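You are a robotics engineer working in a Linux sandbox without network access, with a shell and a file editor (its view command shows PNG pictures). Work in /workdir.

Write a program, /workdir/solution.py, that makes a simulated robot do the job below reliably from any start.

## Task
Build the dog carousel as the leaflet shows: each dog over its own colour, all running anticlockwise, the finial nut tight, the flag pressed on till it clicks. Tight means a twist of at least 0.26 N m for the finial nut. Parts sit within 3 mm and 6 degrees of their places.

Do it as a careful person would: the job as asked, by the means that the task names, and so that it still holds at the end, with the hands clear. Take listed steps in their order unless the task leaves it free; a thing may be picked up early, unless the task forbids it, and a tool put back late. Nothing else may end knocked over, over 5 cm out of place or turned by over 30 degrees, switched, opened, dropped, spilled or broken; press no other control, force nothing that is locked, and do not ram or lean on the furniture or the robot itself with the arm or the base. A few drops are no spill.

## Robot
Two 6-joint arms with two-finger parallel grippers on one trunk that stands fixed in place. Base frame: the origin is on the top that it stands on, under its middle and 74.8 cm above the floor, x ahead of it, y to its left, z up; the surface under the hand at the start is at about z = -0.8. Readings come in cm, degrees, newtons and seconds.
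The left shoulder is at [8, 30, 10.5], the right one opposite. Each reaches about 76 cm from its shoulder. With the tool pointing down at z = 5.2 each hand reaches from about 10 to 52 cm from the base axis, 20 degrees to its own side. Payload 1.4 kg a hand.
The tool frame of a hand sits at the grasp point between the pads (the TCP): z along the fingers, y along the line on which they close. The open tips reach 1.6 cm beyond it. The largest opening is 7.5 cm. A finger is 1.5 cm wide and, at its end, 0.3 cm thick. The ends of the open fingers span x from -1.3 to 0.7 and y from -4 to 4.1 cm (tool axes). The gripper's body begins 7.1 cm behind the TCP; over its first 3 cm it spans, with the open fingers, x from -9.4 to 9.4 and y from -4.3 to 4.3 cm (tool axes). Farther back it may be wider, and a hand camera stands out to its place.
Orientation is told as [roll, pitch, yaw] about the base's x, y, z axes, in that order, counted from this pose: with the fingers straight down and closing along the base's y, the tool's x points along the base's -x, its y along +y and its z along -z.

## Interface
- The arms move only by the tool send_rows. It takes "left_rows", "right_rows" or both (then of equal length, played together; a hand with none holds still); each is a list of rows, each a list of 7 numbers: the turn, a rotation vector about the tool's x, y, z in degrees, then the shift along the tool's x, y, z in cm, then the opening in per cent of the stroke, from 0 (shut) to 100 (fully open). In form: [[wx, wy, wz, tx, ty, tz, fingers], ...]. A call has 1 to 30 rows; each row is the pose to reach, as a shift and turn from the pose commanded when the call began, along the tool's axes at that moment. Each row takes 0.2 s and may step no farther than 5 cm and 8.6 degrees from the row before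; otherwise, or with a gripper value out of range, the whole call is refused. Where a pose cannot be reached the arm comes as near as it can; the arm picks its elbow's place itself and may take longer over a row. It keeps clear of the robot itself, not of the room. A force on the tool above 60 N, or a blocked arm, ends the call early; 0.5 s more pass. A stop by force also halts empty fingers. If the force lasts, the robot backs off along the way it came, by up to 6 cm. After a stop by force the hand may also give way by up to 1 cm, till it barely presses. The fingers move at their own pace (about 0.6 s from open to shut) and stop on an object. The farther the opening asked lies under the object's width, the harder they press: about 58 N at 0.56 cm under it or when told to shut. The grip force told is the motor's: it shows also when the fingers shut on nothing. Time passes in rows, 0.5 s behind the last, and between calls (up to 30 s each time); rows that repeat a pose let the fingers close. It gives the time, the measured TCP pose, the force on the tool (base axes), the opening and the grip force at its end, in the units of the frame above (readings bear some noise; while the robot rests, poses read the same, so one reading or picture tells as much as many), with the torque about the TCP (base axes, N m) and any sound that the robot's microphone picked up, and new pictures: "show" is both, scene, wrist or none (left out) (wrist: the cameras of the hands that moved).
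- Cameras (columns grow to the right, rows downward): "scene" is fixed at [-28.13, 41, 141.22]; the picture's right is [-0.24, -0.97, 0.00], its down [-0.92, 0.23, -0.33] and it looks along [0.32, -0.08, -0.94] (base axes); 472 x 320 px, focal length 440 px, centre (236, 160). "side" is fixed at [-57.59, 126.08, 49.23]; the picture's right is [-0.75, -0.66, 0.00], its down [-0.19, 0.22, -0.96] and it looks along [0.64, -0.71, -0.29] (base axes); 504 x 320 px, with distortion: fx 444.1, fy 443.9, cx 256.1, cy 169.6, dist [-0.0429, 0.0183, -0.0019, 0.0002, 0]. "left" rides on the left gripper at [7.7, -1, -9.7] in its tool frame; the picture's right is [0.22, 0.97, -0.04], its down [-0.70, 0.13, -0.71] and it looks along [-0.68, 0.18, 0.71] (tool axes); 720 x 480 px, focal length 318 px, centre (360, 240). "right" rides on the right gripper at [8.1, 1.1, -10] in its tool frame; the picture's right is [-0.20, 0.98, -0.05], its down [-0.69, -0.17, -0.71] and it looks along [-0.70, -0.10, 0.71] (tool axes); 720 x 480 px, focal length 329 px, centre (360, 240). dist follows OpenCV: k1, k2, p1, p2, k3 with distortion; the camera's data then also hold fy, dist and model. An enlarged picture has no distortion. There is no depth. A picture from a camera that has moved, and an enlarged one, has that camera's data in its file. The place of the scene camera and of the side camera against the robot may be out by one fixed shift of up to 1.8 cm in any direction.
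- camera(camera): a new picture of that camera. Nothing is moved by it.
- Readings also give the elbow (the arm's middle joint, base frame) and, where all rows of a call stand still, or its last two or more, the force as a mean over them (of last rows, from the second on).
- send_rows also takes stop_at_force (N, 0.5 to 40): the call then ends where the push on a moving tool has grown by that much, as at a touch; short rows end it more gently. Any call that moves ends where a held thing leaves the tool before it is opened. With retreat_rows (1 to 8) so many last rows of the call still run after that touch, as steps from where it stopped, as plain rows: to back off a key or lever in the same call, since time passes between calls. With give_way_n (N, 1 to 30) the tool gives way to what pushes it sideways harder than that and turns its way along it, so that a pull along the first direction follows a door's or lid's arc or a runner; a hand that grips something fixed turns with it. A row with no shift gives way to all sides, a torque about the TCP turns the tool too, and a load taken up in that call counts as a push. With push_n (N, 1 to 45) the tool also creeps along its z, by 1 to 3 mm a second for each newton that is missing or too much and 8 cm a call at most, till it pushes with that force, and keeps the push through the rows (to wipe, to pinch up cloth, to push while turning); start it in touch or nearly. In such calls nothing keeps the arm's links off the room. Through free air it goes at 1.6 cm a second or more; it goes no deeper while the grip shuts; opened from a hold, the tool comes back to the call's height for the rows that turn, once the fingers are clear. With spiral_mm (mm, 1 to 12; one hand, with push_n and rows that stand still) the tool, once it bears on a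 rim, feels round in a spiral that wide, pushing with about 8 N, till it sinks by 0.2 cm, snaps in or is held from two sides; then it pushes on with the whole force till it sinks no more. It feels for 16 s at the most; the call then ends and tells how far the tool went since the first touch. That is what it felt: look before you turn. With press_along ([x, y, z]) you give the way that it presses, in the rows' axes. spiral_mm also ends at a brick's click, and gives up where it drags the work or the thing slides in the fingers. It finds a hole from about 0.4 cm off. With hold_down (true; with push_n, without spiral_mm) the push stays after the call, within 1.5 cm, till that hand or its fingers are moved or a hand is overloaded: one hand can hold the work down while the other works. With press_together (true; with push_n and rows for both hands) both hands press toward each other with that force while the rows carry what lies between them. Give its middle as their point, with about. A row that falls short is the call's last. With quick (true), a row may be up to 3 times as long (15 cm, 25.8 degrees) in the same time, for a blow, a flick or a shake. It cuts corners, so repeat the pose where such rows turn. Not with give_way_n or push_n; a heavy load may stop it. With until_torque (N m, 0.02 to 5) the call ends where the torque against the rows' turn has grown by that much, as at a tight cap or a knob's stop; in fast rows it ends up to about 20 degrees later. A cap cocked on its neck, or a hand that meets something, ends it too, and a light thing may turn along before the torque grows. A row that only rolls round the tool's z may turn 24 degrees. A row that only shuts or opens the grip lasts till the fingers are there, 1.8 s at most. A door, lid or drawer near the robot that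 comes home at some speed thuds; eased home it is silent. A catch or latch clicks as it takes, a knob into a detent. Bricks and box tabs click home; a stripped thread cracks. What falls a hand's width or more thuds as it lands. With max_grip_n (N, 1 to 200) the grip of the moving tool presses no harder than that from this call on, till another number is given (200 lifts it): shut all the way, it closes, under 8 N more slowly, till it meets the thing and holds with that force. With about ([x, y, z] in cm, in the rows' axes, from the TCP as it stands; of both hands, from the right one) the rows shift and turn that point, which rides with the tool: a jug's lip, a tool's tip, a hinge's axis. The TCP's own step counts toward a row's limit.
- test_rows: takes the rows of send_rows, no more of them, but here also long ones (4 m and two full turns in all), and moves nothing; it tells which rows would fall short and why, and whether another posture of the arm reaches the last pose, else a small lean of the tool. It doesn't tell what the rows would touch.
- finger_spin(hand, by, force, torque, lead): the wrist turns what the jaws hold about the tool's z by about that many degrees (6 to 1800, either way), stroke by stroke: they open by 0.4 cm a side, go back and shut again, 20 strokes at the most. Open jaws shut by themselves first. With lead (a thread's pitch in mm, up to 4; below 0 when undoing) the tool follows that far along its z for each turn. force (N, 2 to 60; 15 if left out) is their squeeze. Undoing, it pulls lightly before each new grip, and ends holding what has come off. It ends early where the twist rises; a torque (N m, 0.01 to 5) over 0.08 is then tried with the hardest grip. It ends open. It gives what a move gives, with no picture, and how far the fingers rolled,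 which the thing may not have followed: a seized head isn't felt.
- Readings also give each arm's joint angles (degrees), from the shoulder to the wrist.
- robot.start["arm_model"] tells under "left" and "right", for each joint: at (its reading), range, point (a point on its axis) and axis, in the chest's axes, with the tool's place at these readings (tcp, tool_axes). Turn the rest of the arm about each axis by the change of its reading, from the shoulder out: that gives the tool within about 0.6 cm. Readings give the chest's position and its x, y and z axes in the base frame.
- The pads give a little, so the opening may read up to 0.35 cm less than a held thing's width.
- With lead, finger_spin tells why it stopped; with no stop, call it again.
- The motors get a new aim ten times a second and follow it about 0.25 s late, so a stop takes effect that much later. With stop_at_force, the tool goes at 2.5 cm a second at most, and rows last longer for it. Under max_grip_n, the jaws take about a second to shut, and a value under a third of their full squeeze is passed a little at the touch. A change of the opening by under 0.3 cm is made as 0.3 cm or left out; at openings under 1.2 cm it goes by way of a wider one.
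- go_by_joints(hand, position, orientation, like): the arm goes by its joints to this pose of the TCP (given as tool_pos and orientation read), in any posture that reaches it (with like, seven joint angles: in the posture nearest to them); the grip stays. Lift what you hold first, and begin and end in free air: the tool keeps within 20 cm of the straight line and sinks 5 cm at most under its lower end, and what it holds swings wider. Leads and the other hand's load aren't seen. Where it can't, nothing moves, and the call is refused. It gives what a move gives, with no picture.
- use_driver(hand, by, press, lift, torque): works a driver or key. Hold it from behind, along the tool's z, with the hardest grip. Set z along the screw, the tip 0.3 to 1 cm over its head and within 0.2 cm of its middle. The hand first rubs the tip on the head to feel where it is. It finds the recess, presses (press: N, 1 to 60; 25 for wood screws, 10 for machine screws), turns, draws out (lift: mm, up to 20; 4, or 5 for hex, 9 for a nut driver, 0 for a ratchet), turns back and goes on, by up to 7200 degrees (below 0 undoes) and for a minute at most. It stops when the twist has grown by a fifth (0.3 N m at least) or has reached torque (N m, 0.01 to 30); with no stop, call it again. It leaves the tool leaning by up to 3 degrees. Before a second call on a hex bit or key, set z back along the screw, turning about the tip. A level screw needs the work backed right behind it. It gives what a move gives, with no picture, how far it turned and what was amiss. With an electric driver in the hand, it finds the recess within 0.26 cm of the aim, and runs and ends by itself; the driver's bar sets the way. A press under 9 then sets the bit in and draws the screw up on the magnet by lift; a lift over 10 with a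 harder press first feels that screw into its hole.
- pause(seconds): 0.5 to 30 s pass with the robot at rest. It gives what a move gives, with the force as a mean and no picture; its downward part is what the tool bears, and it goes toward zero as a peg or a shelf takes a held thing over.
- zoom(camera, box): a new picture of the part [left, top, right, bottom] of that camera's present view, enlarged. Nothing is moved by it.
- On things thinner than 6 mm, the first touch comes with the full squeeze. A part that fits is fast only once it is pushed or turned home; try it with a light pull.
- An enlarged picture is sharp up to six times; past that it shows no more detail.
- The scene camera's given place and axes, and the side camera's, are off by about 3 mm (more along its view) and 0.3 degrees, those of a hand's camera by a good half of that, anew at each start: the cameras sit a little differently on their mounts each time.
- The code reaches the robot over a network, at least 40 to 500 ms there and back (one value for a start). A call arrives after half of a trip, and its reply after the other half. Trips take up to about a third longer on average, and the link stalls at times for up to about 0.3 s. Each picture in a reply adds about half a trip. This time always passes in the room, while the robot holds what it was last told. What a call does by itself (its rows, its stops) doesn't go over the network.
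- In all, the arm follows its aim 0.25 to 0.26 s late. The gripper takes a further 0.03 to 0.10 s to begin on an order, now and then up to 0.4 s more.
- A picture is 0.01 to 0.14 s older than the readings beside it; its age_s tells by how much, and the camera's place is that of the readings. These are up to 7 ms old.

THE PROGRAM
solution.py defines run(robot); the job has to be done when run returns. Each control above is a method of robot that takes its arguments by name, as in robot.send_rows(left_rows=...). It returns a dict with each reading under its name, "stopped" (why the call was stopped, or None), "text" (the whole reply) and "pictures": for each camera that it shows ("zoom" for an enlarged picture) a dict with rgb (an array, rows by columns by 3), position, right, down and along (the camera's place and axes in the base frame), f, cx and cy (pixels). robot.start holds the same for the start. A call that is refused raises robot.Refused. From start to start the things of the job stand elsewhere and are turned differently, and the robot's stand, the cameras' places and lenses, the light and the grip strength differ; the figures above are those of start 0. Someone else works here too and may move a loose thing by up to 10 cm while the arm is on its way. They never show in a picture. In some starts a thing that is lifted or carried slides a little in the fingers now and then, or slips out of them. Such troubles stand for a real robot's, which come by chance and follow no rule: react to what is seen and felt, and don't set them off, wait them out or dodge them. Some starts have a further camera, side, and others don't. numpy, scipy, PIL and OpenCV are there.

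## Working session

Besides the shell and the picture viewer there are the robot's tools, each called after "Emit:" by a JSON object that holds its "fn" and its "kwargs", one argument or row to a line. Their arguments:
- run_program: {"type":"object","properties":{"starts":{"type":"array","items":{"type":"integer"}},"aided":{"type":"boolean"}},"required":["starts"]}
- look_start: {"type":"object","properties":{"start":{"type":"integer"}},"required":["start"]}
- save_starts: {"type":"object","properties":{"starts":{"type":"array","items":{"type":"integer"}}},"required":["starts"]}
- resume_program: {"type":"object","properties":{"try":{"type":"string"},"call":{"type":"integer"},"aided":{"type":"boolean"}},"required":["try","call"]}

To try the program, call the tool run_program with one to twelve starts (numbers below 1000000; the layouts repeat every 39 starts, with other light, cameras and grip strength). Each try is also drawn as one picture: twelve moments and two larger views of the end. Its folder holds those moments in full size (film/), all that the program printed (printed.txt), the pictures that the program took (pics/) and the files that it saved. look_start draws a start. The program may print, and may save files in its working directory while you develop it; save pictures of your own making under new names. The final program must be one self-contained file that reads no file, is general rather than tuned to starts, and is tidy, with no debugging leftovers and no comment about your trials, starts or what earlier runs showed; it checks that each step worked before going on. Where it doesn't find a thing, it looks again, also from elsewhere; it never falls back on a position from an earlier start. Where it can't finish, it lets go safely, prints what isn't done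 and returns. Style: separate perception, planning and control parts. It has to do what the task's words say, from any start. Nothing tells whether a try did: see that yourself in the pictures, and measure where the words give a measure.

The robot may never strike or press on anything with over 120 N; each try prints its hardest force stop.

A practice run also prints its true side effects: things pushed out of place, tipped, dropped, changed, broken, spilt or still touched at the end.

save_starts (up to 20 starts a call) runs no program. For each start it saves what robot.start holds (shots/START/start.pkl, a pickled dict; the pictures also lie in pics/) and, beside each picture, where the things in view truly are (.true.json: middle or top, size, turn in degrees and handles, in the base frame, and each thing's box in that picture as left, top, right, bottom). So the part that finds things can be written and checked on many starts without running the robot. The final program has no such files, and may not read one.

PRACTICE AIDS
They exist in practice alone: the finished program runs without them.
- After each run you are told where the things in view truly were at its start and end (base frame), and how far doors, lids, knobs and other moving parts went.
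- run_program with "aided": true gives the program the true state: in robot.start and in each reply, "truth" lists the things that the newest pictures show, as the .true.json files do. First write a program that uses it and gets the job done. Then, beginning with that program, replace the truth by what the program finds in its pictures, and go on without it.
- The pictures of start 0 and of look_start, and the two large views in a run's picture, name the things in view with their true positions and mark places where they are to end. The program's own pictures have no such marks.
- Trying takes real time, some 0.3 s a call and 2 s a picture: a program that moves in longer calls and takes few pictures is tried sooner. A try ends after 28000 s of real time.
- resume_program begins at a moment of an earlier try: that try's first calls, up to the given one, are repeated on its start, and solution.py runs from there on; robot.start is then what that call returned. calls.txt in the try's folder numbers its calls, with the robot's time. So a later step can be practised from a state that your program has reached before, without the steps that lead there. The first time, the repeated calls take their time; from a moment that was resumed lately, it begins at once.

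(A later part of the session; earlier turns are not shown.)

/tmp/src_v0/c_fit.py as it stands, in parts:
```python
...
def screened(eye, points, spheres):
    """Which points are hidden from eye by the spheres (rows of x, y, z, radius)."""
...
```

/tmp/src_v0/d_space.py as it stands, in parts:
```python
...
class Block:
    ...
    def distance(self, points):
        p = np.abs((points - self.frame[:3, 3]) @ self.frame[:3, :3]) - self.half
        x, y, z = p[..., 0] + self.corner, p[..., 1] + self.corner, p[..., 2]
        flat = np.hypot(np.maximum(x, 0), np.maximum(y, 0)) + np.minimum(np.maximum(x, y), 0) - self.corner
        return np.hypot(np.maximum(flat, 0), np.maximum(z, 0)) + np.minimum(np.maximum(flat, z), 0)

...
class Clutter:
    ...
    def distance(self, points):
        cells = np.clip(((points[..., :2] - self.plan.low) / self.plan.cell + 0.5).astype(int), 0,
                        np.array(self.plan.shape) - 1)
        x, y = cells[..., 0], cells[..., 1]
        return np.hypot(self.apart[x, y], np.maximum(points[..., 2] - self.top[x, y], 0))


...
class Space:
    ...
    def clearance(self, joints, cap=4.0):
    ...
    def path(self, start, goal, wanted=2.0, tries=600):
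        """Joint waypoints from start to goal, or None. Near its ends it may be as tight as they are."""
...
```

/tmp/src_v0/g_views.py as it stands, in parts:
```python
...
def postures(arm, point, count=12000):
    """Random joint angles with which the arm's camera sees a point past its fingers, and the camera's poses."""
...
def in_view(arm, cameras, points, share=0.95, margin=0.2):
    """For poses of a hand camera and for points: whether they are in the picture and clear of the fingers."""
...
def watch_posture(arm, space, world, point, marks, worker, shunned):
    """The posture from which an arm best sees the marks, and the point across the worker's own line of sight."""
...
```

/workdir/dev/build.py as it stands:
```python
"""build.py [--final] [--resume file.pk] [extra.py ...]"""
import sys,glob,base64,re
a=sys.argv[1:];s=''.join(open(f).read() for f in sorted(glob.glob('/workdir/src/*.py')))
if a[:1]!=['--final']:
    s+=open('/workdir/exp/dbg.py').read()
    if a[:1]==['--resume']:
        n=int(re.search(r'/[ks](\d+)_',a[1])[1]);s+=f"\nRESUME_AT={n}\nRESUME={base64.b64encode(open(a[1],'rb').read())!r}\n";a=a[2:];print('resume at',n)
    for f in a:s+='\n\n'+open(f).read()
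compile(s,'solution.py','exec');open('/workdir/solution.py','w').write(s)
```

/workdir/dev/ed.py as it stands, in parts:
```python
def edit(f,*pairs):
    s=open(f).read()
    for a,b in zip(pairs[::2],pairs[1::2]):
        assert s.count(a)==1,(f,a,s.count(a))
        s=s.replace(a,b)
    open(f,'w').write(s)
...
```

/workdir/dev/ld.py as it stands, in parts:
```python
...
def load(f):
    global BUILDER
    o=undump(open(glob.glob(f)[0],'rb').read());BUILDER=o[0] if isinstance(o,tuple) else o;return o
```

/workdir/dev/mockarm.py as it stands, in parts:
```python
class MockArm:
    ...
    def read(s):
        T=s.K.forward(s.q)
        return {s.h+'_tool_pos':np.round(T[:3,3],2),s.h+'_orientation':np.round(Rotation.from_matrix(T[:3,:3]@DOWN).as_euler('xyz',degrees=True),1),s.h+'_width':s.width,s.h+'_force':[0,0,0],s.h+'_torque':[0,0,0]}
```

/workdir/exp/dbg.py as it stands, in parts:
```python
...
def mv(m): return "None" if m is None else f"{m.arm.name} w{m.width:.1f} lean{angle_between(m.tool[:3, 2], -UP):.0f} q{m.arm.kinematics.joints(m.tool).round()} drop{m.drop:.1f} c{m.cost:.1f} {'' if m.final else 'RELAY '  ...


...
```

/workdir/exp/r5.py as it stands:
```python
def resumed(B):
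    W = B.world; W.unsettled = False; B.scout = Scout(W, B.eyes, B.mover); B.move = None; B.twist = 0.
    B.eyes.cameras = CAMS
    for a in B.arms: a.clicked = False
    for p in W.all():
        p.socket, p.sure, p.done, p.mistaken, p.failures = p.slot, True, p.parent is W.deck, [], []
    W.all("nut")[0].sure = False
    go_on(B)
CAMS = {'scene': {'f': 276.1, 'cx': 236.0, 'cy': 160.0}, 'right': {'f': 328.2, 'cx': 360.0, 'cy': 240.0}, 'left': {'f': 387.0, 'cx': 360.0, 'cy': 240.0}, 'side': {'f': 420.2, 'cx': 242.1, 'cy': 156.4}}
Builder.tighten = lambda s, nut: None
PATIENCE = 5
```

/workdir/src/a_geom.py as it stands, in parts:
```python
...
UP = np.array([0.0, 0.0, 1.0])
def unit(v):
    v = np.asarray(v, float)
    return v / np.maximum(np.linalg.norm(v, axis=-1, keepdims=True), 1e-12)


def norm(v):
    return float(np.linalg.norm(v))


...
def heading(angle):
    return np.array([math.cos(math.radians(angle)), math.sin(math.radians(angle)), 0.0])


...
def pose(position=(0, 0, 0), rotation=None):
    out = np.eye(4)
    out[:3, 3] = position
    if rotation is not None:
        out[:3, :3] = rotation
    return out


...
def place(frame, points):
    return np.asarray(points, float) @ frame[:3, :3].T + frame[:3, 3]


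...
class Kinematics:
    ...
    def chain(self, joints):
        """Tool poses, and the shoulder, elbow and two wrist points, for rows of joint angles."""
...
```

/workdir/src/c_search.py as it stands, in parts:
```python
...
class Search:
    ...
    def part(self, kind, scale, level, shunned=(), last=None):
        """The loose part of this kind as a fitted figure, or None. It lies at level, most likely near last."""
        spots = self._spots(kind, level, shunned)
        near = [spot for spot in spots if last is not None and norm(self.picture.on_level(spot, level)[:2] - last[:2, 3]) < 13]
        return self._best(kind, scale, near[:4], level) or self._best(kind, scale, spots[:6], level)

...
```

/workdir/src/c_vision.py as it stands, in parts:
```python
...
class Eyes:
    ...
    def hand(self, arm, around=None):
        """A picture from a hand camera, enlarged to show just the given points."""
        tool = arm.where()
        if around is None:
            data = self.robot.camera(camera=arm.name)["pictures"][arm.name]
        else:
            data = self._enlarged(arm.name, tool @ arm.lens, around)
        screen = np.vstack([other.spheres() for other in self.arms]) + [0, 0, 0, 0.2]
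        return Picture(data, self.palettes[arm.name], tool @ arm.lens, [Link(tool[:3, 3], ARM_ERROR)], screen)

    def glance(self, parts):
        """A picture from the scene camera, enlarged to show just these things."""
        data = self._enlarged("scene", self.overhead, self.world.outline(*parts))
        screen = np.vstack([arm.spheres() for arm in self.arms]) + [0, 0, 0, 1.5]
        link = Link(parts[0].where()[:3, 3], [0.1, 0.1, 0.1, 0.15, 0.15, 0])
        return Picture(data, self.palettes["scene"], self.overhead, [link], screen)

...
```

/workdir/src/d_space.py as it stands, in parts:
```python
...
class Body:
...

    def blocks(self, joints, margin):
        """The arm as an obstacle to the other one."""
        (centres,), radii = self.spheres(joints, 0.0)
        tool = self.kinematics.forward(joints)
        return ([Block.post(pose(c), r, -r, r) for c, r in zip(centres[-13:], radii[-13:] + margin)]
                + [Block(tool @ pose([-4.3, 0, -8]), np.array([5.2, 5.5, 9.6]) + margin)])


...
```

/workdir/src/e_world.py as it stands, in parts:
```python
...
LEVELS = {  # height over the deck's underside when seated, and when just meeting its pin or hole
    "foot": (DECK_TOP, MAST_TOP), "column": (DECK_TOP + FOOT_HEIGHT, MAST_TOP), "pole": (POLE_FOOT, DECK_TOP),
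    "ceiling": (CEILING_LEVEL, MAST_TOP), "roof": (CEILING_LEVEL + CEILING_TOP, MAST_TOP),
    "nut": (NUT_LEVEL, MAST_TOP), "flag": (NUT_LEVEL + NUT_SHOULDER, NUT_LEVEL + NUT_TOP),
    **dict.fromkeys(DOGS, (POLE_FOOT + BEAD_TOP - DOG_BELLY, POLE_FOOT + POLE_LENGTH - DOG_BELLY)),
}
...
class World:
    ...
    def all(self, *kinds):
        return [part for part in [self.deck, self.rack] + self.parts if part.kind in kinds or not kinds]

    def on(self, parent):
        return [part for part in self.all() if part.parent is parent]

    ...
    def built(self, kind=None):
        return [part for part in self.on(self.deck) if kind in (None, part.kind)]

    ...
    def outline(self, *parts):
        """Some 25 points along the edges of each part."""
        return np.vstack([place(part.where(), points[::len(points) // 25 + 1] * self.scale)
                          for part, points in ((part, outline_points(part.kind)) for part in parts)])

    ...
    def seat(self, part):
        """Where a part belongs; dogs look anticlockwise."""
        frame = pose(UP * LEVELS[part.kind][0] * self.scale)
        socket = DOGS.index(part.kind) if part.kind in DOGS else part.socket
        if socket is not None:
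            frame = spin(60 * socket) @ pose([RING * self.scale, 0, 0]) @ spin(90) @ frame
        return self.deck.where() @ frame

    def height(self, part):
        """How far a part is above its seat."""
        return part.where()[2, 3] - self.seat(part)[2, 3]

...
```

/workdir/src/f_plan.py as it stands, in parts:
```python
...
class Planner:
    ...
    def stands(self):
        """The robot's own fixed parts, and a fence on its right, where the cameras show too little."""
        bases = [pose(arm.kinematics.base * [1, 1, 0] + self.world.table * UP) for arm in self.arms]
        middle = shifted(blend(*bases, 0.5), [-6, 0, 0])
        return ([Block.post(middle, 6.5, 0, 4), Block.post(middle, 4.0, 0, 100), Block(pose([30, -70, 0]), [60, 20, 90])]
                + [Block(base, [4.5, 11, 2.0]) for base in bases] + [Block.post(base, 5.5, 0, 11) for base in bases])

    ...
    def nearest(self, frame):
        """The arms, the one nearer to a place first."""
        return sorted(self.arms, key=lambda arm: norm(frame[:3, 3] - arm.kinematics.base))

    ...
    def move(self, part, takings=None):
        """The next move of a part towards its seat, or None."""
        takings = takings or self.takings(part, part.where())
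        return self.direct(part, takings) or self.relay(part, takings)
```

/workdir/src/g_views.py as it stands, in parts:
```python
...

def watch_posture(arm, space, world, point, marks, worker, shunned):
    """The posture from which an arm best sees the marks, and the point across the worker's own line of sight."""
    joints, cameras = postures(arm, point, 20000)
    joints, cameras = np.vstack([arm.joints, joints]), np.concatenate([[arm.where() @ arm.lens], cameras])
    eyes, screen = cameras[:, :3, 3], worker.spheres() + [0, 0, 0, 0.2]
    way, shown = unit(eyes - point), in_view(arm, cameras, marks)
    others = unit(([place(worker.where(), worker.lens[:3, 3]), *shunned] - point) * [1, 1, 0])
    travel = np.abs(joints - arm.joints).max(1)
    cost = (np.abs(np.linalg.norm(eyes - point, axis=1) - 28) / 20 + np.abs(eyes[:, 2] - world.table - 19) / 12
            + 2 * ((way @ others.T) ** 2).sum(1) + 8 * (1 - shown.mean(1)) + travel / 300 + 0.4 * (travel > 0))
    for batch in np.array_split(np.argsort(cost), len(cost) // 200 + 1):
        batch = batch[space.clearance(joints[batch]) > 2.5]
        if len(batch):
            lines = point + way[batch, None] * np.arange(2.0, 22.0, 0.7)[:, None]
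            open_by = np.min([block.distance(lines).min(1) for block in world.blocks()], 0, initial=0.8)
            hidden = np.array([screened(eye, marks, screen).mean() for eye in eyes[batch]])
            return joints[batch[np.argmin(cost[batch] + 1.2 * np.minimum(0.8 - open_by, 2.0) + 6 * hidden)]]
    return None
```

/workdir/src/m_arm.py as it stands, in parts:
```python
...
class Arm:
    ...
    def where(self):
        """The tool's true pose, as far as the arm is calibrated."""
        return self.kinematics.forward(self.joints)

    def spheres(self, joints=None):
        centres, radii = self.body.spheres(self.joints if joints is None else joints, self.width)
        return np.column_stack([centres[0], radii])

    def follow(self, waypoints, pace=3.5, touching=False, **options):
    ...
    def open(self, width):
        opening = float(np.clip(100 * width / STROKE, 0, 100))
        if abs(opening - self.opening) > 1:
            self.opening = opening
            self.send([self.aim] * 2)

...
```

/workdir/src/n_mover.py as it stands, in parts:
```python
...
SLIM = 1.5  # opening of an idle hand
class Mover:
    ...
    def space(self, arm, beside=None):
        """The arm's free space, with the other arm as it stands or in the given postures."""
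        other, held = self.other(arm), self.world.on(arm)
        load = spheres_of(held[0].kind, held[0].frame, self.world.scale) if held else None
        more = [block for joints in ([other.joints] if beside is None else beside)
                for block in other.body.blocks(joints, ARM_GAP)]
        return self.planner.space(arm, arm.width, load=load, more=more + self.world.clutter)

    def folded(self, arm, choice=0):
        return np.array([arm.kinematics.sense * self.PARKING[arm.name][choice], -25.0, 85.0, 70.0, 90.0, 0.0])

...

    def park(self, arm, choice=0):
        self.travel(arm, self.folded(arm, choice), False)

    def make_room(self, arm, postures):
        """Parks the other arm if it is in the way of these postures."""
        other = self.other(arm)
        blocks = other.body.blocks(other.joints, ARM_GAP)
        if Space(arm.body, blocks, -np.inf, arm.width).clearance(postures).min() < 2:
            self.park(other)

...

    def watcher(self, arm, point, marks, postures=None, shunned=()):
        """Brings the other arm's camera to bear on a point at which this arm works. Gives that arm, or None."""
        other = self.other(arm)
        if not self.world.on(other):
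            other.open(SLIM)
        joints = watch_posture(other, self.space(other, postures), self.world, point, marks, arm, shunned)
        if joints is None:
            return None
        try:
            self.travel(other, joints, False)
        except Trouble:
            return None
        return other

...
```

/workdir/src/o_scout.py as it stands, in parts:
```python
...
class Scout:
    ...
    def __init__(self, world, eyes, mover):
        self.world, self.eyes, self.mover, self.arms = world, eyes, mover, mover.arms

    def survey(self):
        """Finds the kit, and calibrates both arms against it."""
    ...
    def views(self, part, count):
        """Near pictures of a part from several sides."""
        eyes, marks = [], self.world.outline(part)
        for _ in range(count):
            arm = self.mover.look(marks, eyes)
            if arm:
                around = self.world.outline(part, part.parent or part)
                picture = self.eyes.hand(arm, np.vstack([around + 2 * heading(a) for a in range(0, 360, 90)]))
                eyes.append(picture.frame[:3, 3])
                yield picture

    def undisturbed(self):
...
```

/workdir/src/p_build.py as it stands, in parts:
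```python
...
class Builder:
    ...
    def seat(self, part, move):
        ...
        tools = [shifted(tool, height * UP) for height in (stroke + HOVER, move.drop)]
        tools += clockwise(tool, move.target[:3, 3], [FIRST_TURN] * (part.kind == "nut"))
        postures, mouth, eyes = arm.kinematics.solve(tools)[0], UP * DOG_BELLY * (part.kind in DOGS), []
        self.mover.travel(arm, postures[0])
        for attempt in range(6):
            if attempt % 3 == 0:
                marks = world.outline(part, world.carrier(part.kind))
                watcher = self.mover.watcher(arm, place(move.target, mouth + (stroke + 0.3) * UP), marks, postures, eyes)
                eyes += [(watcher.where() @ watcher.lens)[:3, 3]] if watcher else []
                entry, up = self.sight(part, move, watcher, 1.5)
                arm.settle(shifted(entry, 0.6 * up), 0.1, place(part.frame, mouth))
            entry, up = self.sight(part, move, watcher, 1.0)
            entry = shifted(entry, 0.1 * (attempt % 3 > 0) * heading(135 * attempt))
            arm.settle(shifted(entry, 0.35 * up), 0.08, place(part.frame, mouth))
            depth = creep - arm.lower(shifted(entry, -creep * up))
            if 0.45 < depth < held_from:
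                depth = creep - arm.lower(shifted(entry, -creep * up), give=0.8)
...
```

```bash
cd /workdir && cat dev/ed.py && python3 - <<'E'
import sys;sys.path.insert(0,'dev')
from ed import *
s=open('src/g_views.py').read()
s=s[:s.index('def watch_posture')]+'''def watch_posture(arm, space, blocks, screen, point, marks, shunned):
    """The posture, and its cost, from which an arm best sees the marks, and the point across the shunned views."""
    joints, cameras = postures(arm, point, 20000)
    joints, cameras = np.vstack([arm.joints, joints]), np.concatenate([[arm.where() @ arm.lens], cameras])
    eyes = cameras[:, :3, 3]
    way, shown = unit(eyes - point), in_view(arm, cameras, marks)
    others = unit(np.reshape(shunned, (-1, 3)) - point)
    travel = np.abs(joints - arm.joints).max(1)
    cost = (np.abs(np.linalg.norm(eyes - point, axis=1) - 28) / 20 + np.abs(eyes[:, 2] - space.floor - 19) / 12
            + (2 * (way @ unit(others * [1, 1, 0]).T) ** 2 + 3 * (way @ others.T > 0.9)).sum(1)
            + 8 * (1 - shown.mean(1)) + travel / 300 + 0.4 * (travel > 0))
    best = None, np.inf
    for batch in np.array_split(np.argsort(cost), len(cost) // 200 + 1):
        if cost[batch[0]] > best[1] - 1.5:
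            break
        batch = batch[space.clearance(joints[batch]) > 2.5]
        if len(batch):
            lines = point + way[batch, None] * np.arange(2.0, 22.0, 0.7)[:, None]
            open_by = np.min([block.distance(lines).min(1) for block in blocks], 0, initial=0.8)
            hidden = [screened(eyes[k], marks, np.vstack([screen, arm.body.root(joints[k])])).mean() for k in batch]
            total = cost[batch] + 1.2 * np.minimum(0.8 - open_by, 2.0) + 6 * np.array(hidden)
            if total.min() < best[1]:
                best = joints[batch[total.argmin()]], total.min()
    return best
'''
open('src/g_views.py','w').write(s)
edit('src/d_space.py','''    def blocks(self, joints, margin):
        """The arm as an obstacle''','''    def root(self, joints):
        """Rows of x, y, z and radius that cover the stand and the upper arm."""
        shoulder, elbow = self.kinematics.chain(joints)[1][0, :2]
        return np.insert([shoulder - 5 * UP, *np.linspace(shoulder, elbow, 7)], 3, [5.5, 5.5] + [4.2] * 6, axis=1)

    def blocks(self, joints, margin):
        """The arm as an obstacle''')
edit('src/m_arm.py','''    def spheres(self, joints=None):
        centres, radii = self.body.spheres(self.joints if joints is None else joints, self.width)
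        return np.column_stack([centres[0], radii])
''','''    def eye(self):
        return place(self.where(), self.lens[:3, 3])

    def spheres(self):
        centres, radii = self.body.spheres(self.joints, self.width)
        return np.column_stack([centres[0], radii])

    def screen(self, margin=0.2):
        """Spheres for all of the arm that may stand in a camera's way."""
        return np.vstack([self.spheres(), self.body.root(self.joints)]) + [0, 0, 0, margin]
''')
edit('src/c_vision.py','np.vstack([other.spheres() for other in self.arms]) + [0, 0, 0, 0.2]','np.vstack([other.screen() for other in self.arms])',
'np.vstack([arm.spheres() for arm in self.arms]) + [0, 0, 0, 1.5]','np.vstack([arm.screen(1.5) for arm in self.arms])')
s=open('src/n_mover.py').read()
s=s[:s.index('    def watcher(')]+'''    def viewpoint(self, arm, point, marks, shunned, beside=None):
        blocks = self.planner.stands() + self.world.blocks()
        return watch_posture(arm, self.space(arm, beside), blocks, self.other(arm).screen(), point, marks, shunned)

    def take_up(self, arm, joints):
        """Brings an arm into a posture from which to look. Gives the arm, or None if it cannot get there."""
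        try:
            if joints is not None:
                self.travel(arm, joints, False)
                return arm
        except Trouble:
            pass
        return None

    def watcher(self, arm, point, marks, postures, shunned=()):
        """Brings the other arm's camera to bear on a point at which this arm works. Gives that arm, or None."""
        other = self.other(arm)
        if not self.world.on(other):
            other.open(SLIM)
        return self.take_up(other, self.viewpoint(other, point, marks, [arm.eye(), *shunned], postures)[0])

    def look(self, marks, shunned=()):
        """Brings a hand camera to bear on some points, not from where it has been. Gives that arm, or None."""
        point = np.append(marks[:, :2].mean(0), marks[:, 2].max())
        arm, idle = self.planner.nearest(pose(point))
        self.park(idle)
        joints, cost = self.viewpoint(arm, point, marks, shunned)
        if cost > 3 + len(shunned):
            self.park(arm)
            other_joints, other_cost = self.viewpoint(idle, point, marks, shunned)
            if other_cost < cost:
                arm, joints = idle, other_joints
        return self.take_up(arm, joints)
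'''
s=s.replace('''    def park(self, arm, choice=0):
        self.travel(arm, self.folded(arm, choice), False)
''','''    def park(self, arm, choice=0):
        self.travel(arm, self.folded(arm, choice), False)
''')
s=s.replace('''    def viewpoint(self, arm, point, marks, shunned, beside=None):
''','''    def viewpoint(self, arm, point, marks, shunned, beside=None):
        if not self.world.on(arm):
            arm.open(SLIM)
''').replace('''        other = self.other(arm)
        if not self.world.on(other):
            other.open(SLIM)
''','''        other = self.other(arm)
''')
open('src/n_mover.py','w').write(s)
edit('src/p_build.py','[(watcher.where() @ watcher.lens)[:3, 3]]','[watcher.eye()]')
edit('src/o_scout.py','''        eyes, marks = [], self.world.outline(part)
        for _ in range(count):
            arm = self.mover.look(marks, eyes)
            if arm:
                around = self.world.outline(part, part.parent or part)
                picture = self.eyes.hand(arm, np.vstack([around + 2 * heading(a) for a in range(0, 360, 90)]))
                eyes.append(picture.frame[:3, 3])
                yield picture
''','''        eyes, marks = self.eyes_on[part], self.world.outline(part)
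        for _ in range(count):
            arm = self.mover.look(marks, eyes[-2:])
            if arm:
                eyes.append(arm.eye())
                around = self.world.outline(part, part.parent or part)
                yield self.eyes.hand(arm, np.vstack([around + 2 * heading(a) for a in range(0, 360, 90)]))
''','''world, eyes, mover, mover.arms
''','''world, eyes, mover, mover.arms
        self.eyes_on = collections.defaultdict(list)  # for each part, the places from which it has been looked at
''')
E
grep -n "spheres(" src/*.py | grep -v "def "; grep -n "def unit" -A4 src/a_geom.py
```

```text
def edit(f,*pairs):
    s=open(f).read()
    for a,b in zip(pairs[::2],pairs[1::2]):
        assert s.count(a)==1,(f,a,s.count(a))
        s=s.replace(a,b)
    open(f,'w').write(s)
def between(f,a,b,new):
    s=open(f).read();assert s.count(a)==1,(a,s.count(a));i=s.index(a);j=s.index(b,i+1) if b else len(s)
    open(f,'w').write(s[:i]+new+s[j:])
src/c_vision.py:61:        hidden = covered(picture, np.vstack([arm.spheres() for arm in self.arms]) + [0, 0, 0, 2.5])
src/c_vision.py:126:            hidden = covered(picture, np.vstack([arm.spheres() for arm in self.arms]))
src/d_space.py:70:    return np.vstack([block.spheres() for block in blocks_of(kind, frame, scale)])
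src/d_space.py:122:        self.hand = hand_spheres(camera)
src/d_space.py:150:        (centres,), radii = self.spheres(joints, 0.0)
src/d_space.py:165:        centres, radii = self.body.spheres(joints, self.width, self.load)
src/g_views.py:22:    hand = arm.spheres()[:-22]
src/m_arm.py:36:        centres, radii = self.body.spheres(self.joints, self.width)
src/m_arm.py:41:        return np.vstack([self.spheres(), self.body.root(self.joints)]) + [0, 0, 0, margin]
21:def unit(v):
22-    v = np.asarray(v, float)
23-    return v / np.maximum(np.linalg.norm(v, axis=-1, keepdims=True), 1e-12)
24-
25-
```

```bash
cd /workdir && python3 dev/build.py --resume runs/017_start9/k0989_nut.pk exp/r5.py
```

```text
resume at 989
```

Emit:
{"fn": "resume_program", "kwargs": {
  "try": "017_start9",
  "call": 989,
  "aided": true
}}

```text
start 9: the program ran to its end; ended at 1649 s after 227 calls; force stops 0; side effects: none; picture: runs/025_start9/film.png
truly, at the start (base frame, cm): carousel deck middle [34.0, 29.5, 8.1], turned 77.0 degrees; column foot middle [31.7, 44.0, -0.4], turned 139.0 degrees; carousel column middle [35.5, 62.2, 3.6], turned 11.0 degrees; carousel ceiling middle [45.1, 48.5, 0.6], turned -83.0 degrees; striped carousel roof middle [44.5, 6.2, 1.4], turned -82.0 degrees; carousel pole middle [21.2, 52.8, 5.0], turned -25.0 degrees; red card dog middle [16.2, 23.0, 0.5], turned 156.0 degrees; carousel pole middle [22.6, 49.5, 5.0], turned -102.0 degrees; orange card dog middle [20.0, 36.3, 0.5], turned 73.0 degrees; carousel pole middle [23.9, 46.3, 5.0], turned 18.0 degrees; yellow card dog middle [26.0, 7.9, 0.5], turned -100.0 degrees; carousel pole middle [24.5, 54.1, 5.0], turned -162.0 degrees; green card dog middle [17.6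, 2.0, 0.5], turned -49.0 degrees; carousel pole middle [25.8, 50.9, 5.0], turned -131.0 degrees; blue card dog middle [31.8, 5.5, 0.5], turned 27.0 degrees; carousel pole middle [27.2, 47.6, 5.0], turned 67.0 degrees
truly, at the end (base frame, cm): carousel deck middle [33.9, 29.5, 8.1], turned 77.0 degrees; column foot middle [33.9, 29.5, 1.6], turned 141.0 degrees; carousel column middle [34.0, 29.5, 6.5], turned -48.0 degrees; carousel ceiling middle [33.9, 29.5, 11.3], turned -95.0 degrees; striped carousel roof middle [34.0, 29.5, 13.6], turned -49.0 degrees; red card dog middle [39.1, 28.6, 4.0], turned 77.0 degrees; carousel pole middle [30.3, 25.6, 5.1], turned 117.0 degrees; orange card dog middle [37.3, 33.6, 4.0], turned 137.0 degrees; carousel pole middle [28.7, 30.4, 5.1], turned -34.0 degrees; yellow card dog middle [32.1, 34.5, 4.0], turned -163.0 degrees; carousel pole middle [39.1, 28.5, 5.1], turned 117.0 degrees; green card dog middle [28.7, 30.3, 4.0], turned -106.0 degrees; carousel pole middle [35.6, 24.5, 5.1], turned 133.0 degrees; blue card dog middle [30.4, 25.5, 4.0], turned -46.0 degrees; purple card dog middle [35.7, 24.6, 4.0], turned 17.0 degrees; finial nut middle [33.9, 29.5, 17.6], turned -63.0 degrees
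Giving up the flag could not be mounted
['flag']
calls 1216 wall 296 cpu 40
```

```bash
cd /workdir && cut -c1-200 runs/025_start9/log.txt | head -150
```

```text
[989 0s c0] == ADVANCE nut 
[996 10s c1]   _refit nut 0.29 n286 g1 p2 d[ 0.    0.   -2.32 -0.22  0.07  0.  ] hand[0.2  0.   0.53]
[996 11s c2]   _refit nut 0.82 n336 g5 p2 d[124.02 -73.92 -57.12  -0.32   0.67  -1.8 ] hand[0.15 0.2  0.07]
[996 11s c2] plan nut [18.73 29.28  0.4 ]y0 left w2.6 lean22 q[ -16.  -25.  150.   61.   67. -102.] drop0.0 c2.3 
[1000 15s c3]   _refit nut 0.91 n66 g1 p1 d[ 0.    0.    0.   -0.16 -0.18  0.  ] hand[0.04 0.04 0.08]
[1003 18s c3]   _refit nut 0.99 n80 g1 p1 d[ 0.    0.    0.    0.09 -0.06  0.  ] hand[-0.02  0.01  0.16]
[1010 22s c3]   shut 2.48 44.8
[1014 34s c3]   watcher (array([ 49.,  -8., 124.,  22.,  71., -99.]), array([  3.48, -38.51,   0.33]))
[1016 38s c5]   measure nut 0.88 n84 g1 p2 d[ 0.6  -0.62  0.01  0.    0.   -0.02] deck 229/304[1.08 0.05 0.08] hand[-0.16  0.02  0.27]
[1023 46s c7]   measure nut 0.86 n83 g1 p2 d[ 0.01  0.01  0.   -0.02 -0.02  0.02] deck 220/301[-0.17 -0.01 -0.  ] hand[-0.12  0.07  0.28]
[1043 93s c7]   lower 18 calls, short 0.53 F[-3.4 -0.4 -1.2]
[1044 97s c7]   press 9 F[ 3.6 -2.1 10.3] T[0.31 0.21 0.07] err[-0.25 -0.05 -0.06 -0.06] 
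[1045 108s c7]   press 9 F[-3.7 -2.4  5.3] T[ 0.23 -0.23  0.13] err[-0.1  -0.02 -0.12 -0.1 ] 
[1046 112s c7]   press 0 F[-4.3 -1.2 -4.4] T[ 0.03 -0.12  0.04] err[-0.04  0.05 -0.04  0.08] 
[1050 119s c9]   _refit deck 0.57 n1632 g1 p2 d[ 0.    0.   -0.41 -0.01 -0.05  0.  ] hand[-0.11  0.17  0.29]
[1050 119s c9]   inspect nut 0.88 n138 g1 p2 d[ 0.09 -0.04 -0.   -0.   -0.01 -0.01] seat[59.48  0.51]
[1050 120s c10] == ADVANCE nut deck
[1050 120s c10] == ADVANCE flag 
[1050 124s c14] plan flag [47.25 27.31  1.17]y8t90.0 left w1.5 lean10 q[  4.  35.  83.  59.  78. -73.] drop0.0 c1.8 RELAY [41.89 19.72  1.17]y88t90.0
[1054 131s c14]   _refit flag 0.90 n73 g1 p1 d[-0.   -0.   -0.1   0.02  0.09  0.  ] hand[-0.   -0.02  0.14]
[1059 134s c15]   _refit flag 0.91 n88 g1 p1 d[-0.    0.   -0.17  0.02 -0.17  0.  ] hand[-0.    0.04  0.12]
[1063 137s c15]   shut 1.36 56.6
[1071 150s c15]   lower 4 calls, short -0.09 F[-2.1  2.   0.4]
[1073 151s c15] == ADVANCE flag 
[1080 159s c16]   _refit flag 0.82 n472 g1 p2 d[ 0.   -0.    2.32 -0.05 -0.02  0.  ] hand[-0.05  0.02  0.18]
[1080 160s c17]   _refit flag 0.82 n472 g5 p2 d[-0.   -0.    0.01 -0.01  0.01  0.  ] hand[-0.06  0.03  0.18]
[1080 163s c20] plan flag [41.83 19.72  1.17]y90t90.0 left w1.5 lean4 q[12. 33. 88. 55. 89. 17.] drop0.0 c1.4 RELAY [36.01 15.75  1.17]y67t90.0
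[1084 169s c21]   _refit flag 0.91 n76 g1 p1 d[-0.   -0.    0.45 -0.01 -0.04  0.  ] hand[0.   0.01 0.17]
[1089 172s c21]   _refit flag 0.93 n89 g1 p1 d[ 0.   -0.    0.05  0.02 -0.07  0.  ] hand[-0.    0.02  0.17]
[1096 176s c21]   shut 1.36 57.1
[1110 190s c21]   lower 5 calls, short 0.00 F[ 3.5 -0.2  1.1]
[1112 191s c21] == ADVANCE flag 
[1119 198s c22]   _refit flag 0.75 n431 g1 p2 d[ 0.   -0.    2.42  0.07 -0.21  0.  ] hand[ 0.04 -0.01  0.05]
[1119 199s c23]   _refit flag 0.75 n431 g5 p2 d[ 0.   -0.    0.01  0.03 -0.04  0.  ] hand[ 0.07 -0.04  0.05]
[1119 202s c26] plan flag [36.11 15.51  1.17]y70t90.0 left w1.5 lean10 q[ 22.  19. 108.  43.  88.   7.] drop0.0 c1.4 RELAY [34.51 15.75  1.17]y67t90.0
[1123 207s c27]   _refit flag 0.93 n71 g1 p1 d[0.   0.   0.24 0.14 0.02 0.  ] hand[-0.04 -0.01  0.19]
[1126 210s c27]   _refit flag 0.92 n88 g1 p1 d[-0.    0.    0.03  0.07  0.02  0.  ] hand[-0.02 -0.    0.19]
[1133 214s c27]   shut 1.36 56.3
[1147 226s c27]   lower 5 calls, short 0.05 F[-0.1  0.   1.8]
[1149 228s c27] == ADVANCE flag 
[1156 234s c28]   _refit flag 0.74 n474 g1 p2 d[ 0.    0.   -1.06 -0.22  0.2   0.  ] hand[0.12 0.03 0.07]
[1156 235s c29]   _refit flag 0.74 n473 g5 p2 d[ 0.    0.   -0.   -0.06  0.04  0.  ] hand[0.07 0.07 0.07]
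[1156 238s c32] plan flag [34.24 16.    1.17]y66t90.0 left w1.5 lean4 q[ 23.  20. 106.  49.  88.   4.] drop0.0 c1.3 RELAY [33.01 15.75  1.17]y67t90.0
[1160 244s c33]   _refit flag 0.91 n76 g1 p1 d[-0.    0.    0.41  0.13 -0.1   0.  ] hand[-0.03  0.02  0.11]
[1165 247s c34]   _refit flag 0.93 n89 g1 p1 d[-0.   -0.   -0.2   0.08  0.04  0.  ] hand[-0.02 -0.01  0.21]
[1170 250s c34]   shut 1.36 56.3
[1179 258s c34]   lower 4 calls, short -0.02 F[-0.6  0.5  1.8]
[1181 260s c34] == ADVANCE flag 
[1188 266s c34]   _refit flag 0.74 n447 g1 p2 d[-0.   -0.   -0.59 -0.13  0.02  0.  ] hand[-0.01  0.09  0.12]
[1188 267s c35]   _refit flag 0.74 n447 g5 p2 d[ 0.   -0.    0.01 -0.04  0.    0.  ] hand[-0.05  0.09  0.12]
[1188 270s c39] plan flag [32.84 15.77  1.17]y67t90.0 left w1.5 lean4 q[ 24.  18. 109.  48.  88.   6.] drop0.0 c1.3 RELAY [36.01 15.75  1.17]y67t90.0
[1192 276s c39]   _refit flag 0.91 n74 g1 p1 d[-0.    0.    0.65  0.12  0.03  0.  ] hand[-0.03 -0.01  0.14]
[1195 278s c40]   _refit flag 0.93 n90 g1 p1 d[ 0.    0.   -0.21  0.08  0.04  0.  ] hand[-0.02 -0.01  0.22]
[1201 281s c40]   shut 1.36 56.6
[1210 290s c40]   lower 4 calls, short 0.01 F[-0.6  0.2  2.2]
[1212 291s c40] !! TROUBLE the flag could not be mounted
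[1216 295s c40] END
```

```bash
cd /workdir && python3 - <<'E'
import sys;sys.path.insert(0,'dev')
from ed import *
edit('src/e_world.py','''        frame = pose(UP * LEVELS[part.kind][0] * self.scale)
''','''        raised = sum(self.height(nut) for nut in self.built("nut")) if part.kind == "flag" else 0.0
        frame = pose(UP * (LEVELS[part.kind][0] * self.scale + raised))
''')
E
cat > exp/r6.py <<'E'
Builder.tighten = lambda s, nut: None
PATIENCE = 5
E
python3 dev/build.py --resume runs/025_start9/k1050_flag.pk exp/r6.py; ls runs/025_start9/k*; cat dev/ld.py; export OMP_NUM_THREADS=1; python3 - <<'E'
import sys;sys.path.insert(0,'dev')
exec(open('dev/ld.py').read())
B=load('runs/025_start9/k1050_flag.pk');f=B.world.all('flag')[0]
print(mv(B.planner.move(f)))
B=load('runs/025_start9/k1073_flag.pk');f=B.world.all('flag')[0]
print(mv(B.planner.move(f)))
E
```

```text
resume at 1050
runs/025_start9/k0989_nut.pk
runs/025_start9/k1050_flag.pk
runs/025_start9/k1050_nut.pk
runs/025_start9/k1073_flag.pk
runs/025_start9/k1112_flag.pk
runs/025_start9/k1149_flag.pk
runs/025_start9/k1181_flag.pk
runs/025_start9/k1216_end.pk
exec(open('/workdir/dev/lib.py').read().replace("exec(open('/workdir/exp/base.py').read().replace('def run(','def xrun('))","import pickle,time;DOWN=POINTING_DOWN"))
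OUT='/tmp/x/';exec(compile(open('/workdir/exp/dbg.py').read(),'/workdir/exp/dbg.py','exec'))
class _R: start=None;Refused=Exception
TAP=Tap(_R);TAP.f=sys.stdout
def load(f):
    global BUILDER
    o=undump(open(glob.glob(f)[0],'rb').read());BUILDER=o[0] if isinstance(o,tuple) else o;return o
left w1.5 lean14 q[ 13.  44.  73.  68. 101. -64.] drop0.0 c1.4 
left w1.5 lean8 q[11. 46. 68. 74. 87. 14.] drop0.0 c1.5 
```

```bash
cd /workdir && python3 dev/build.py --resume runs/017_start9/k0989_nut.pk exp/r5.py
```

```text
resume at 989
```

Emit:
{"fn": "resume_program", "kwargs": {
  "try": "017_start9",
  "call": 989,
  "aided": true
}}

```text
start 9: the program ran to its end; ended at 1703 s after 325 calls; force stops 0; side effects: none; picture: runs/026_start9/film.png
truly, at the start (base frame, cm): carousel deck middle [34.0, 29.5, 8.1], turned 77.0 degrees; column foot middle [31.7, 44.0, -0.4], turned 139.0 degrees; carousel column middle [35.5, 62.2, 3.6], turned 11.0 degrees; carousel ceiling middle [45.1, 48.5, 0.6], turned -83.0 degrees; striped carousel roof middle [44.5, 6.2, 1.4], turned -82.0 degrees; carousel pole middle [21.2, 52.8, 5.0], turned -25.0 degrees; red card dog middle [16.2, 23.0, 0.5], turned 156.0 degrees; carousel pole middle [22.6, 49.5, 5.0], turned -102.0 degrees; orange card dog middle [20.0, 36.3, 0.5], turned 73.0 degrees; carousel pole middle [23.9, 46.3, 5.0], turned 18.0 degrees; yellow card dog middle [26.0, 7.9, 0.5], turned -100.0 degrees; carousel pole middle [24.5, 54.1, 5.0], turned -162.0 degrees; green card dog middle [17.6, 2.0, 0.5], turned -49.0 degrees; carousel pole middle [25.8, 50.9, 5.0], turned -131.0 degrees; blue card dog middle [31.8, 5.5, 0.5], turned 27.0 degrees; carousel pole middle [27.2, 47.6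, 5.0], turned 67.0 degrees
truly, at the end (base frame, cm): carousel deck middle [22.2, 29.8, 6.0], turned 38.0 degrees; column foot middle [18.2, 34.9, 6.0], turned -142.0 degrees; carousel column middle [21.2, 31.1, 6.0], turned 38.0 degrees; carousel ceiling middle [24.3, 27.1, 6.1], turned -144.0 degrees; striped carousel roof middle [25.8, 25.1, 6.0], turned -143.0 degrees; red card dog middle [25.4, 31.9, 1.5], turned 68.0 degrees; carousel pole middle [16.4, 29.0, 4.3], turned -9.0 degrees; orange card dog middle [26.3, 32.8, 6.7], turned 67.0 degrees; carousel pole middle [17.5, 29.9, 9.4], turned 50.0 degrees; yellow card dog middle [24.0, 29.8, 10.3], turned -158.0 degrees; carousel pole middle [23.4, 34.5, 2.0], turned -9.0 degrees; green card dog middle [18.7, 28.2, 9.1], turned -157.0 degrees; carousel pole middle [19.5, 31.3, 0.6], turned 36.0 degrees; blue card dog middle [18.3, 26.6, 3.9], turned 154.0 degrees; carousel pole middle [21.5, 32.9, 10.8], turned 29.0 degrees; purple card dog middle [21.2, 29.0, 0.3], turned -142.0 degrees
Trying again: the left arm was stopped
Trying again: the left arm was stopped
Trying again: the left arm was stopped
Trying again: the left arm was stopped
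Trying again: the left arm was stopped
Giving up the flag could not be mounted
['flag']
calls 1314 wall 1092 cpu 32
```

```bash
cd /workdir && cut -c1-180 runs/026_start9/log.txt | sed -n '20,110p'
```

```text
[1048 118s c11]   _refit flag 0.92 n75 g1 p1 d[-0.    0.   -0.17  0.01  0.03  0.  ] hand[-0.   -0.01  0.05]
[1053 122s c12]   _refit flag 0.92 n93 g1 p1 d[ 0.   -0.   -0.03 -0.01  0.11  0.  ] hand[ 0.   -0.03  0.06]
[1060 126s c12]   shut 1.36 57.0
[1063 133s c12]   watcher (array([ 49.,  -8., 124.,  22.,  71., -99.]), array([  3.38, -38.53,  -1.55]))
[1065 135s c13]   measure flag 0.66 n137 g1 p2 d[-0.01 -0.25  2.3  -0.13 -0.03 -0.08] deck 18/36[-0.01 -0.05 -0.07] pole 143/230 hand[ 0.02 -0.14  0.38]
[1069 140s c14]   measure flag 0.65 n133 g1 p2 d[0.19 0.12 0.62 0.13 0.01 0.08] deck 12/27[-0.    0.02 -0.07] pole 159/218 hand[-0.08 -0.01  0.38]
[1084 160s c14]   lower 10 calls, short 0.93 F[-0.3  1.8  1.5]
[1087 163s c15]   measure flag 0.67 n131 g1 p2 d[-0.09 -0.06  0.23  0.01  0.   -0.  ] deck 10/25[ 0.01  0.   -0.05] pole 138/198 hand[-0.06 -0.02  0.39]
[1101 187s c15]   lower 8 calls, short 0.65 F[ 0.5 -0.4 -0.1]
[1102 191s c15]   press 2 F[ 3.3 -1.7  1.9] T[-0.01 -0.04  0.08] err[ 0.09 -0.07  0.12 -0.39] 
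[1103 196s c15]   press 4 F[ 2.7 -1.9  3.2] T[ 0.02 -0.13  0.05] err[-0.02 -0.08  0.11 -0.59] 
[1104 201s c15]   press 6 F[0.1 0.8 3. ] T[ 0.07 -0.13  0.02] err[-0.02 -0.12  0.05 -0.67] 
[1105 205s c15]   press 8 F[1.4 3.  6.8] T[ 0.02 -0.09 -0.06] err[-0.03 -0.13  0.03 -0.75] 
[1106 210s c15]   press 10 F[ 4.1  2.3 11.2] T[ 0.06 -0.12 -0.12] err[ 0.23 -0.1   0.05 -0.96] 
[1107 215s c15]   press 12 F[ 0.7 -1.3 10.4] T[ 0.07 -0.13  0.06] err[ 0.43 -0.07  0.19 -1.06] 
[1108 219s c15]   > send_rows left hand out of reach, approached as far as the arm can: row 2 (row 2: the arm would meet the robot's body; short by 1.1 cm and 2.0 degrees)
[1108 219s c15]   press 14 F[ 1.8 -2.5  9.2] T[ 0.07 -0.26  0.08] err[ 0.33 -0.08  0.22 -1.1 ] out of reach
[1108 219s c15] !! TROUBLE the left arm was stopped
[1110 229s c15] == ADVANCE flag held
[1110 229s c15] plan flag [33.25 28.49 18.49]y67t8.4 left w1.5 lean14 q[ 13.  43.  74.  67. 101. -64.] drop0.0 c0.6 
[1111 239s c16]   watcher (array([ 49.,  -8., 124.,  22.,  71., -99.]), array([  3.44, -38.35,  -1.5 ]))
[1113 244s c16]   measure flag 0.66 n151 g1 p2 d[-1.03 -1.18 -0.23  0.07 -0.05  0.06] deck 8/27[-0.01 -0.19  0.13] pole 110/166 hand[0.05 0.03 0.53]
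[1121 287s c17]   measure flag 0.62 n155 g1 p2 d[ 0.25 -0.57  0.05 -0.03  0.01 -0.04] deck 8/26[-0.07 -0.22 -0.1 ] pole 112/161 hand[0.21 0.15 0.44]
[1129 333s c18]   lower 2 calls, short 0.31 F[3.7 2.6 4.9]
[1130 339s c18]   press 2 F[4.3 1.4 6.8] T[ 0.08 -0.34 -0.03] err[ 0.01 -0.1   0.01 -0.07] 
[1131 346s c18]   > send_rows left hand out of reach, approached as far as the arm can: row 2 (row 2: the arm would meet the robot's body; short by 0.5 cm and 1.0 degrees)
[1131 346s c18]   press 4 F[ 2.4 -0.3  7.6] T[ 0.09 -0.3  -0.03] err[-0.01 -0.24 -0.02 -0.19] out of reach
[1131 346s c18] !! TROUBLE the left arm was stopped
[1133 359s c18] == ADVANCE flag held
[1133 359s c18] plan flag [31.71 27.96 19.11]y64t6.3 left w1.5 lean14 q[ 13.  43.  74.  67. 101. -64.] drop0.0 c0.5 
[1134 367s c18]   watcher (array([ 49.,  -8., 124.,  22.,  71., -99.]), array([  3.83, -38.36,  -1.49]))
[1136 373s c19]   measure flag 0.25 n142 g1 p2 d[-0.14 -2.52 -0.45 -0.36  0.   -0.16] deck 8/28[-0.44 -0.29 -0.13] pole 93/171 hand[0.25 0.08 0.41]
[1136 373s c19]   measure flag 0.53 n147 g1 p2 d[ 0.1  -2.18 -0.36 -0.07  0.4   0.04] deck 8/28[-0.6  -0.7  -0.18] pole 124/174 hand[-0.    0.03  0.4 ]
[1144 408s c20]   measure flag 0.64 n157 g1 p2 d[ 0.11  0.42  0.47  0.05 -0.37 -0.04] deck 7/28[-0.05 -0.09 -0.17] pole 85/174 hand[0.12 0.2  0.21]
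[1152 449s c21]   lower 2 calls, short 0.19 F[ 2.2 -0.5  3. ]
[1153 454s c21]   press 2 F[2.6 0.7 3.1] T[ 0.03 -0.15 -0.02] err[ 0.39 -0.04  0.04 -0.07] 
[1154 459s c21]   press 4 F[3.5 0.8 6.2] T[ 0.03 -0.26  0.01] err[ 0.27 -0.2  -0.01 -0.1 ] 
[1155 463s c21]   > send_rows left hand out of reach, approached as far as the arm can: row 2 (row 2: the arm would meet the robot's body; short by 0.3 cm and 1.0 degrees)
[1155 463s c21]   press 6 F[ 2.2 -2.8  6. ] T[ 0.02 -0.23  0.1 ] err[ 0.36 -0.33  0.07 -0.21] out of reach
[1155 463s c21] !! TROUBLE the left arm was stopped
[1157 476s c21] == ADVANCE flag held
[1157 476s c21] plan flag [31.18 27.66 19.16]y64t5.7 left w1.5 lean14 q[ 13.  43.  74.  67. 101. -64.] drop0.0 c0.5 
[1158 488s c21]   watcher (array([ 49.,  -8., 124.,  22.,  71., -99.]), array([  4.65, -38.04,  -1.48]))
[1160 494s c22]   measure flag 0.32 n127 g1 p2 d[-0.39  0.27 -0.02 -0.5  -0.04 -0.19] deck 12/30[ 0.48 -0.48 -0.05] pole 58/167 hand[0.31 0.08 0.04]
[1160 494s c22]   measure flag 0.61 n169 g1 p2 d[-0.54 -2.12  0.15  0.12 -0.04  0.  ] deck 14/28[ 3.96 -0.99 -0.26] pole 57/169 hand[-0.03 -0.14  0.04]
[1168 537s c24]   measure flag 0.57 n185 g1 p2 d[-1.24  0.19 -0.04 -0.28 -0.04 -0.07] deck 7/27[ 0.07 -0.19 -0.08] pole 78/175 hand[ 0.3  -0.11  0.2 ]
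[1176 576s c24]   lower 2 calls, short 0.18 F[ 1.1 -2.1  5.5]
[1177 581s c24]   press 2 F[-2.5 -1.6  1.7] T[ 0.   -0.16  0.06] err[ 0.19 -0.16  0.03 -0.17] 
[1178 586s c24]   press 4 F[-1.9  3.1  6.8] T[-0.04 -0.13 -0.04] err[ 0.39 -0.25  0.07 -0.28] 
[1179 591s c24]   > send_rows left hand out of reach, approached as far as the arm can: row 2 (row 2: the arm would meet the robot's body; short by 0.4 cm and 1.0 degrees)
[1179 591s c24]   press 6 F[-2.9  2.4  7.1] T[ 0.   -0.13 -0.04] err[ 0.78 -0.3   0.05 -0.34] out of reach
[1179 591s c24] !! TROUBLE the left arm was stopped
[1181 601s c24] == ADVANCE flag held
[1181 601s c24] plan flag [29.99 27.88 18.93]y65t6.7 left w1.5 lean14 q[ 13.  43.  74.  67. 101. -64.] drop0.0 c0.4 
[1182 609s c24]   watcher (array([ 49.,  -8., 124.,  22.,  71., -99.]), array([  5.83, -37.72,  -1.46]))
[1184 614s c25]   measure flag 0.61 n157 g1 p2 d[ 0.74  0.62  0.04 -0.44  0.02  0.03] deck 13/34[-0.29 -0.32  0.08] pole 106/207 hand[ 0.43 -0.07  0.4 ]
[1192 647s c26]   measure flag 0.63 n164 g1 p2 d[0.35 0.72 0.34 0.48 0.03 0.  ] deck 5/26[ 0.02 -0.12 -0.01] pole 107/177 hand[ 0.2  -0.09  0.27]
[1209 698s c26]   lower 11 calls, short 0.70 F[-0.1 -0.6  0.3]
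[1212 704s c27]   measure flag 0.63 n160 g1 p2 d[-0.07 -0.53 -0.44  0.2   0.01  0.08] deck 8/30[ 0.05 -0.2   0.09] pole 142/207 hand[ 0.17 -0.06  0.36]
[1231 738s c27]   lower 13 calls, short 0.80 F[0.7 3.4 0.2]
[1234 743s c28]   measure flag 0.63 n158 g1 p2 d[ 0.04  0.22  0.08 -0.01  0.01  0.  ] deck 12/30[ 0.02 -0.11  0.02] pole 152/211 hand[0.09 0.04 0.35]
[1249 772s c28]   lower 11 calls, short 0.81 F[ 0.5  1.8 -1.6]
[1251 776s c28]   watcher (array([  39.,   32.,   46.,   69.,   40., -104.]), array([ 16.82, -27.62,   6.54]))
[1253 778s c29]   measure flag 0.65 n238 g1 p2 d[ 0.11 -0.34  0.11 -0.    0.   -0.02] deck 5/28[ 0.24  0.01 -0.03] pole 181/269 hand[ 0.12 -0.05  0.34]
[1261 787s c30]   measure flag 0.63 n237 g1 p2 d[ 0.14  0.05  0.1  -0.02  0.01 -0.01] deck 13/34[ 0.08 -0.   -0.03] pole 189/270 hand[ 0.13 -0.    0.31]
[1287 848s c30]   lower 20 calls, short 0.11 F[ 1.5  1.5 -1.6]
[1288 853s c30]   press 2 F[ 1.1 -1.9  2.5] T[-0.02 -0.13  0.02] err[ 0.26 -0.13  0.07 -0.1 ] 
[1289 858s c30]   press 4 F[ 0.2 -0.4  1.7] T[ 0.02 -0.13 -0.01] err[ 0.3  -0.16  0.1  -0.14] 
[1290 864s c30]   press 6 F[4.  1.2 5.3] T[ 0.02 -0.23 -0.04] err[ 0.09 -0.19  0.06 -0.21] 
[1291 868s c30]   > send_rows left hand out of reach, approached as far as the arm can: row 1 (row 1: the arm would meet the robot's body; short by 0.9 cm and 2.0 degrees)
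[1291 868s c30]   press 8 F[2.8 1.  5.9] T[ 0.   -0.24 -0.03] err[ 0.09 -0.19  0.06 -0.21] out of reach
[1291 868s c30] !! TROUBLE the left arm was stopped
[1293 880s c30] !! TROUBLE the flag could not be mounted
[1293 880s c31] plan flag [29.53 27.85 19.22]y68t6.5 left w1.5 lean14 q[ 13.  43.  74.  67. 101. -64.] drop0.0 c1.9 RELAY [29.12 14.97  1.17]y32t90.0
[1295 959s c31]   > send_rows the left upper arm leant on something, up to 7 N
[1296 970s c31]   > send_rows the left upper arm leant on something, up to 8 N
[1297 977s c31]   > send_rows the left upper arm leant on something, up to 7 N
[1298 985s c31]   > send_rows the left upper arm leant on something, up to 9 N
[1299 992s c31]   > send_rows the left upper arm leant on something, up to 8 N
[1308 1075s c31]   lower 7 calls, short -0.38 F[-7.   3.   7.8]
[1311 1086s c32]   > send_rows left hand out of reach, approached as far as the arm can: row 21 (row 21: joint 4 at its end (1 is at the shoulder); short by 0.8 cm and 2.0 degrees)
[1311 1086s c32] !! TROUBLE the left arm was stopped: out of reach
[1314 1092s c32] END
```

View /workdir/runs/026_start9/film.png

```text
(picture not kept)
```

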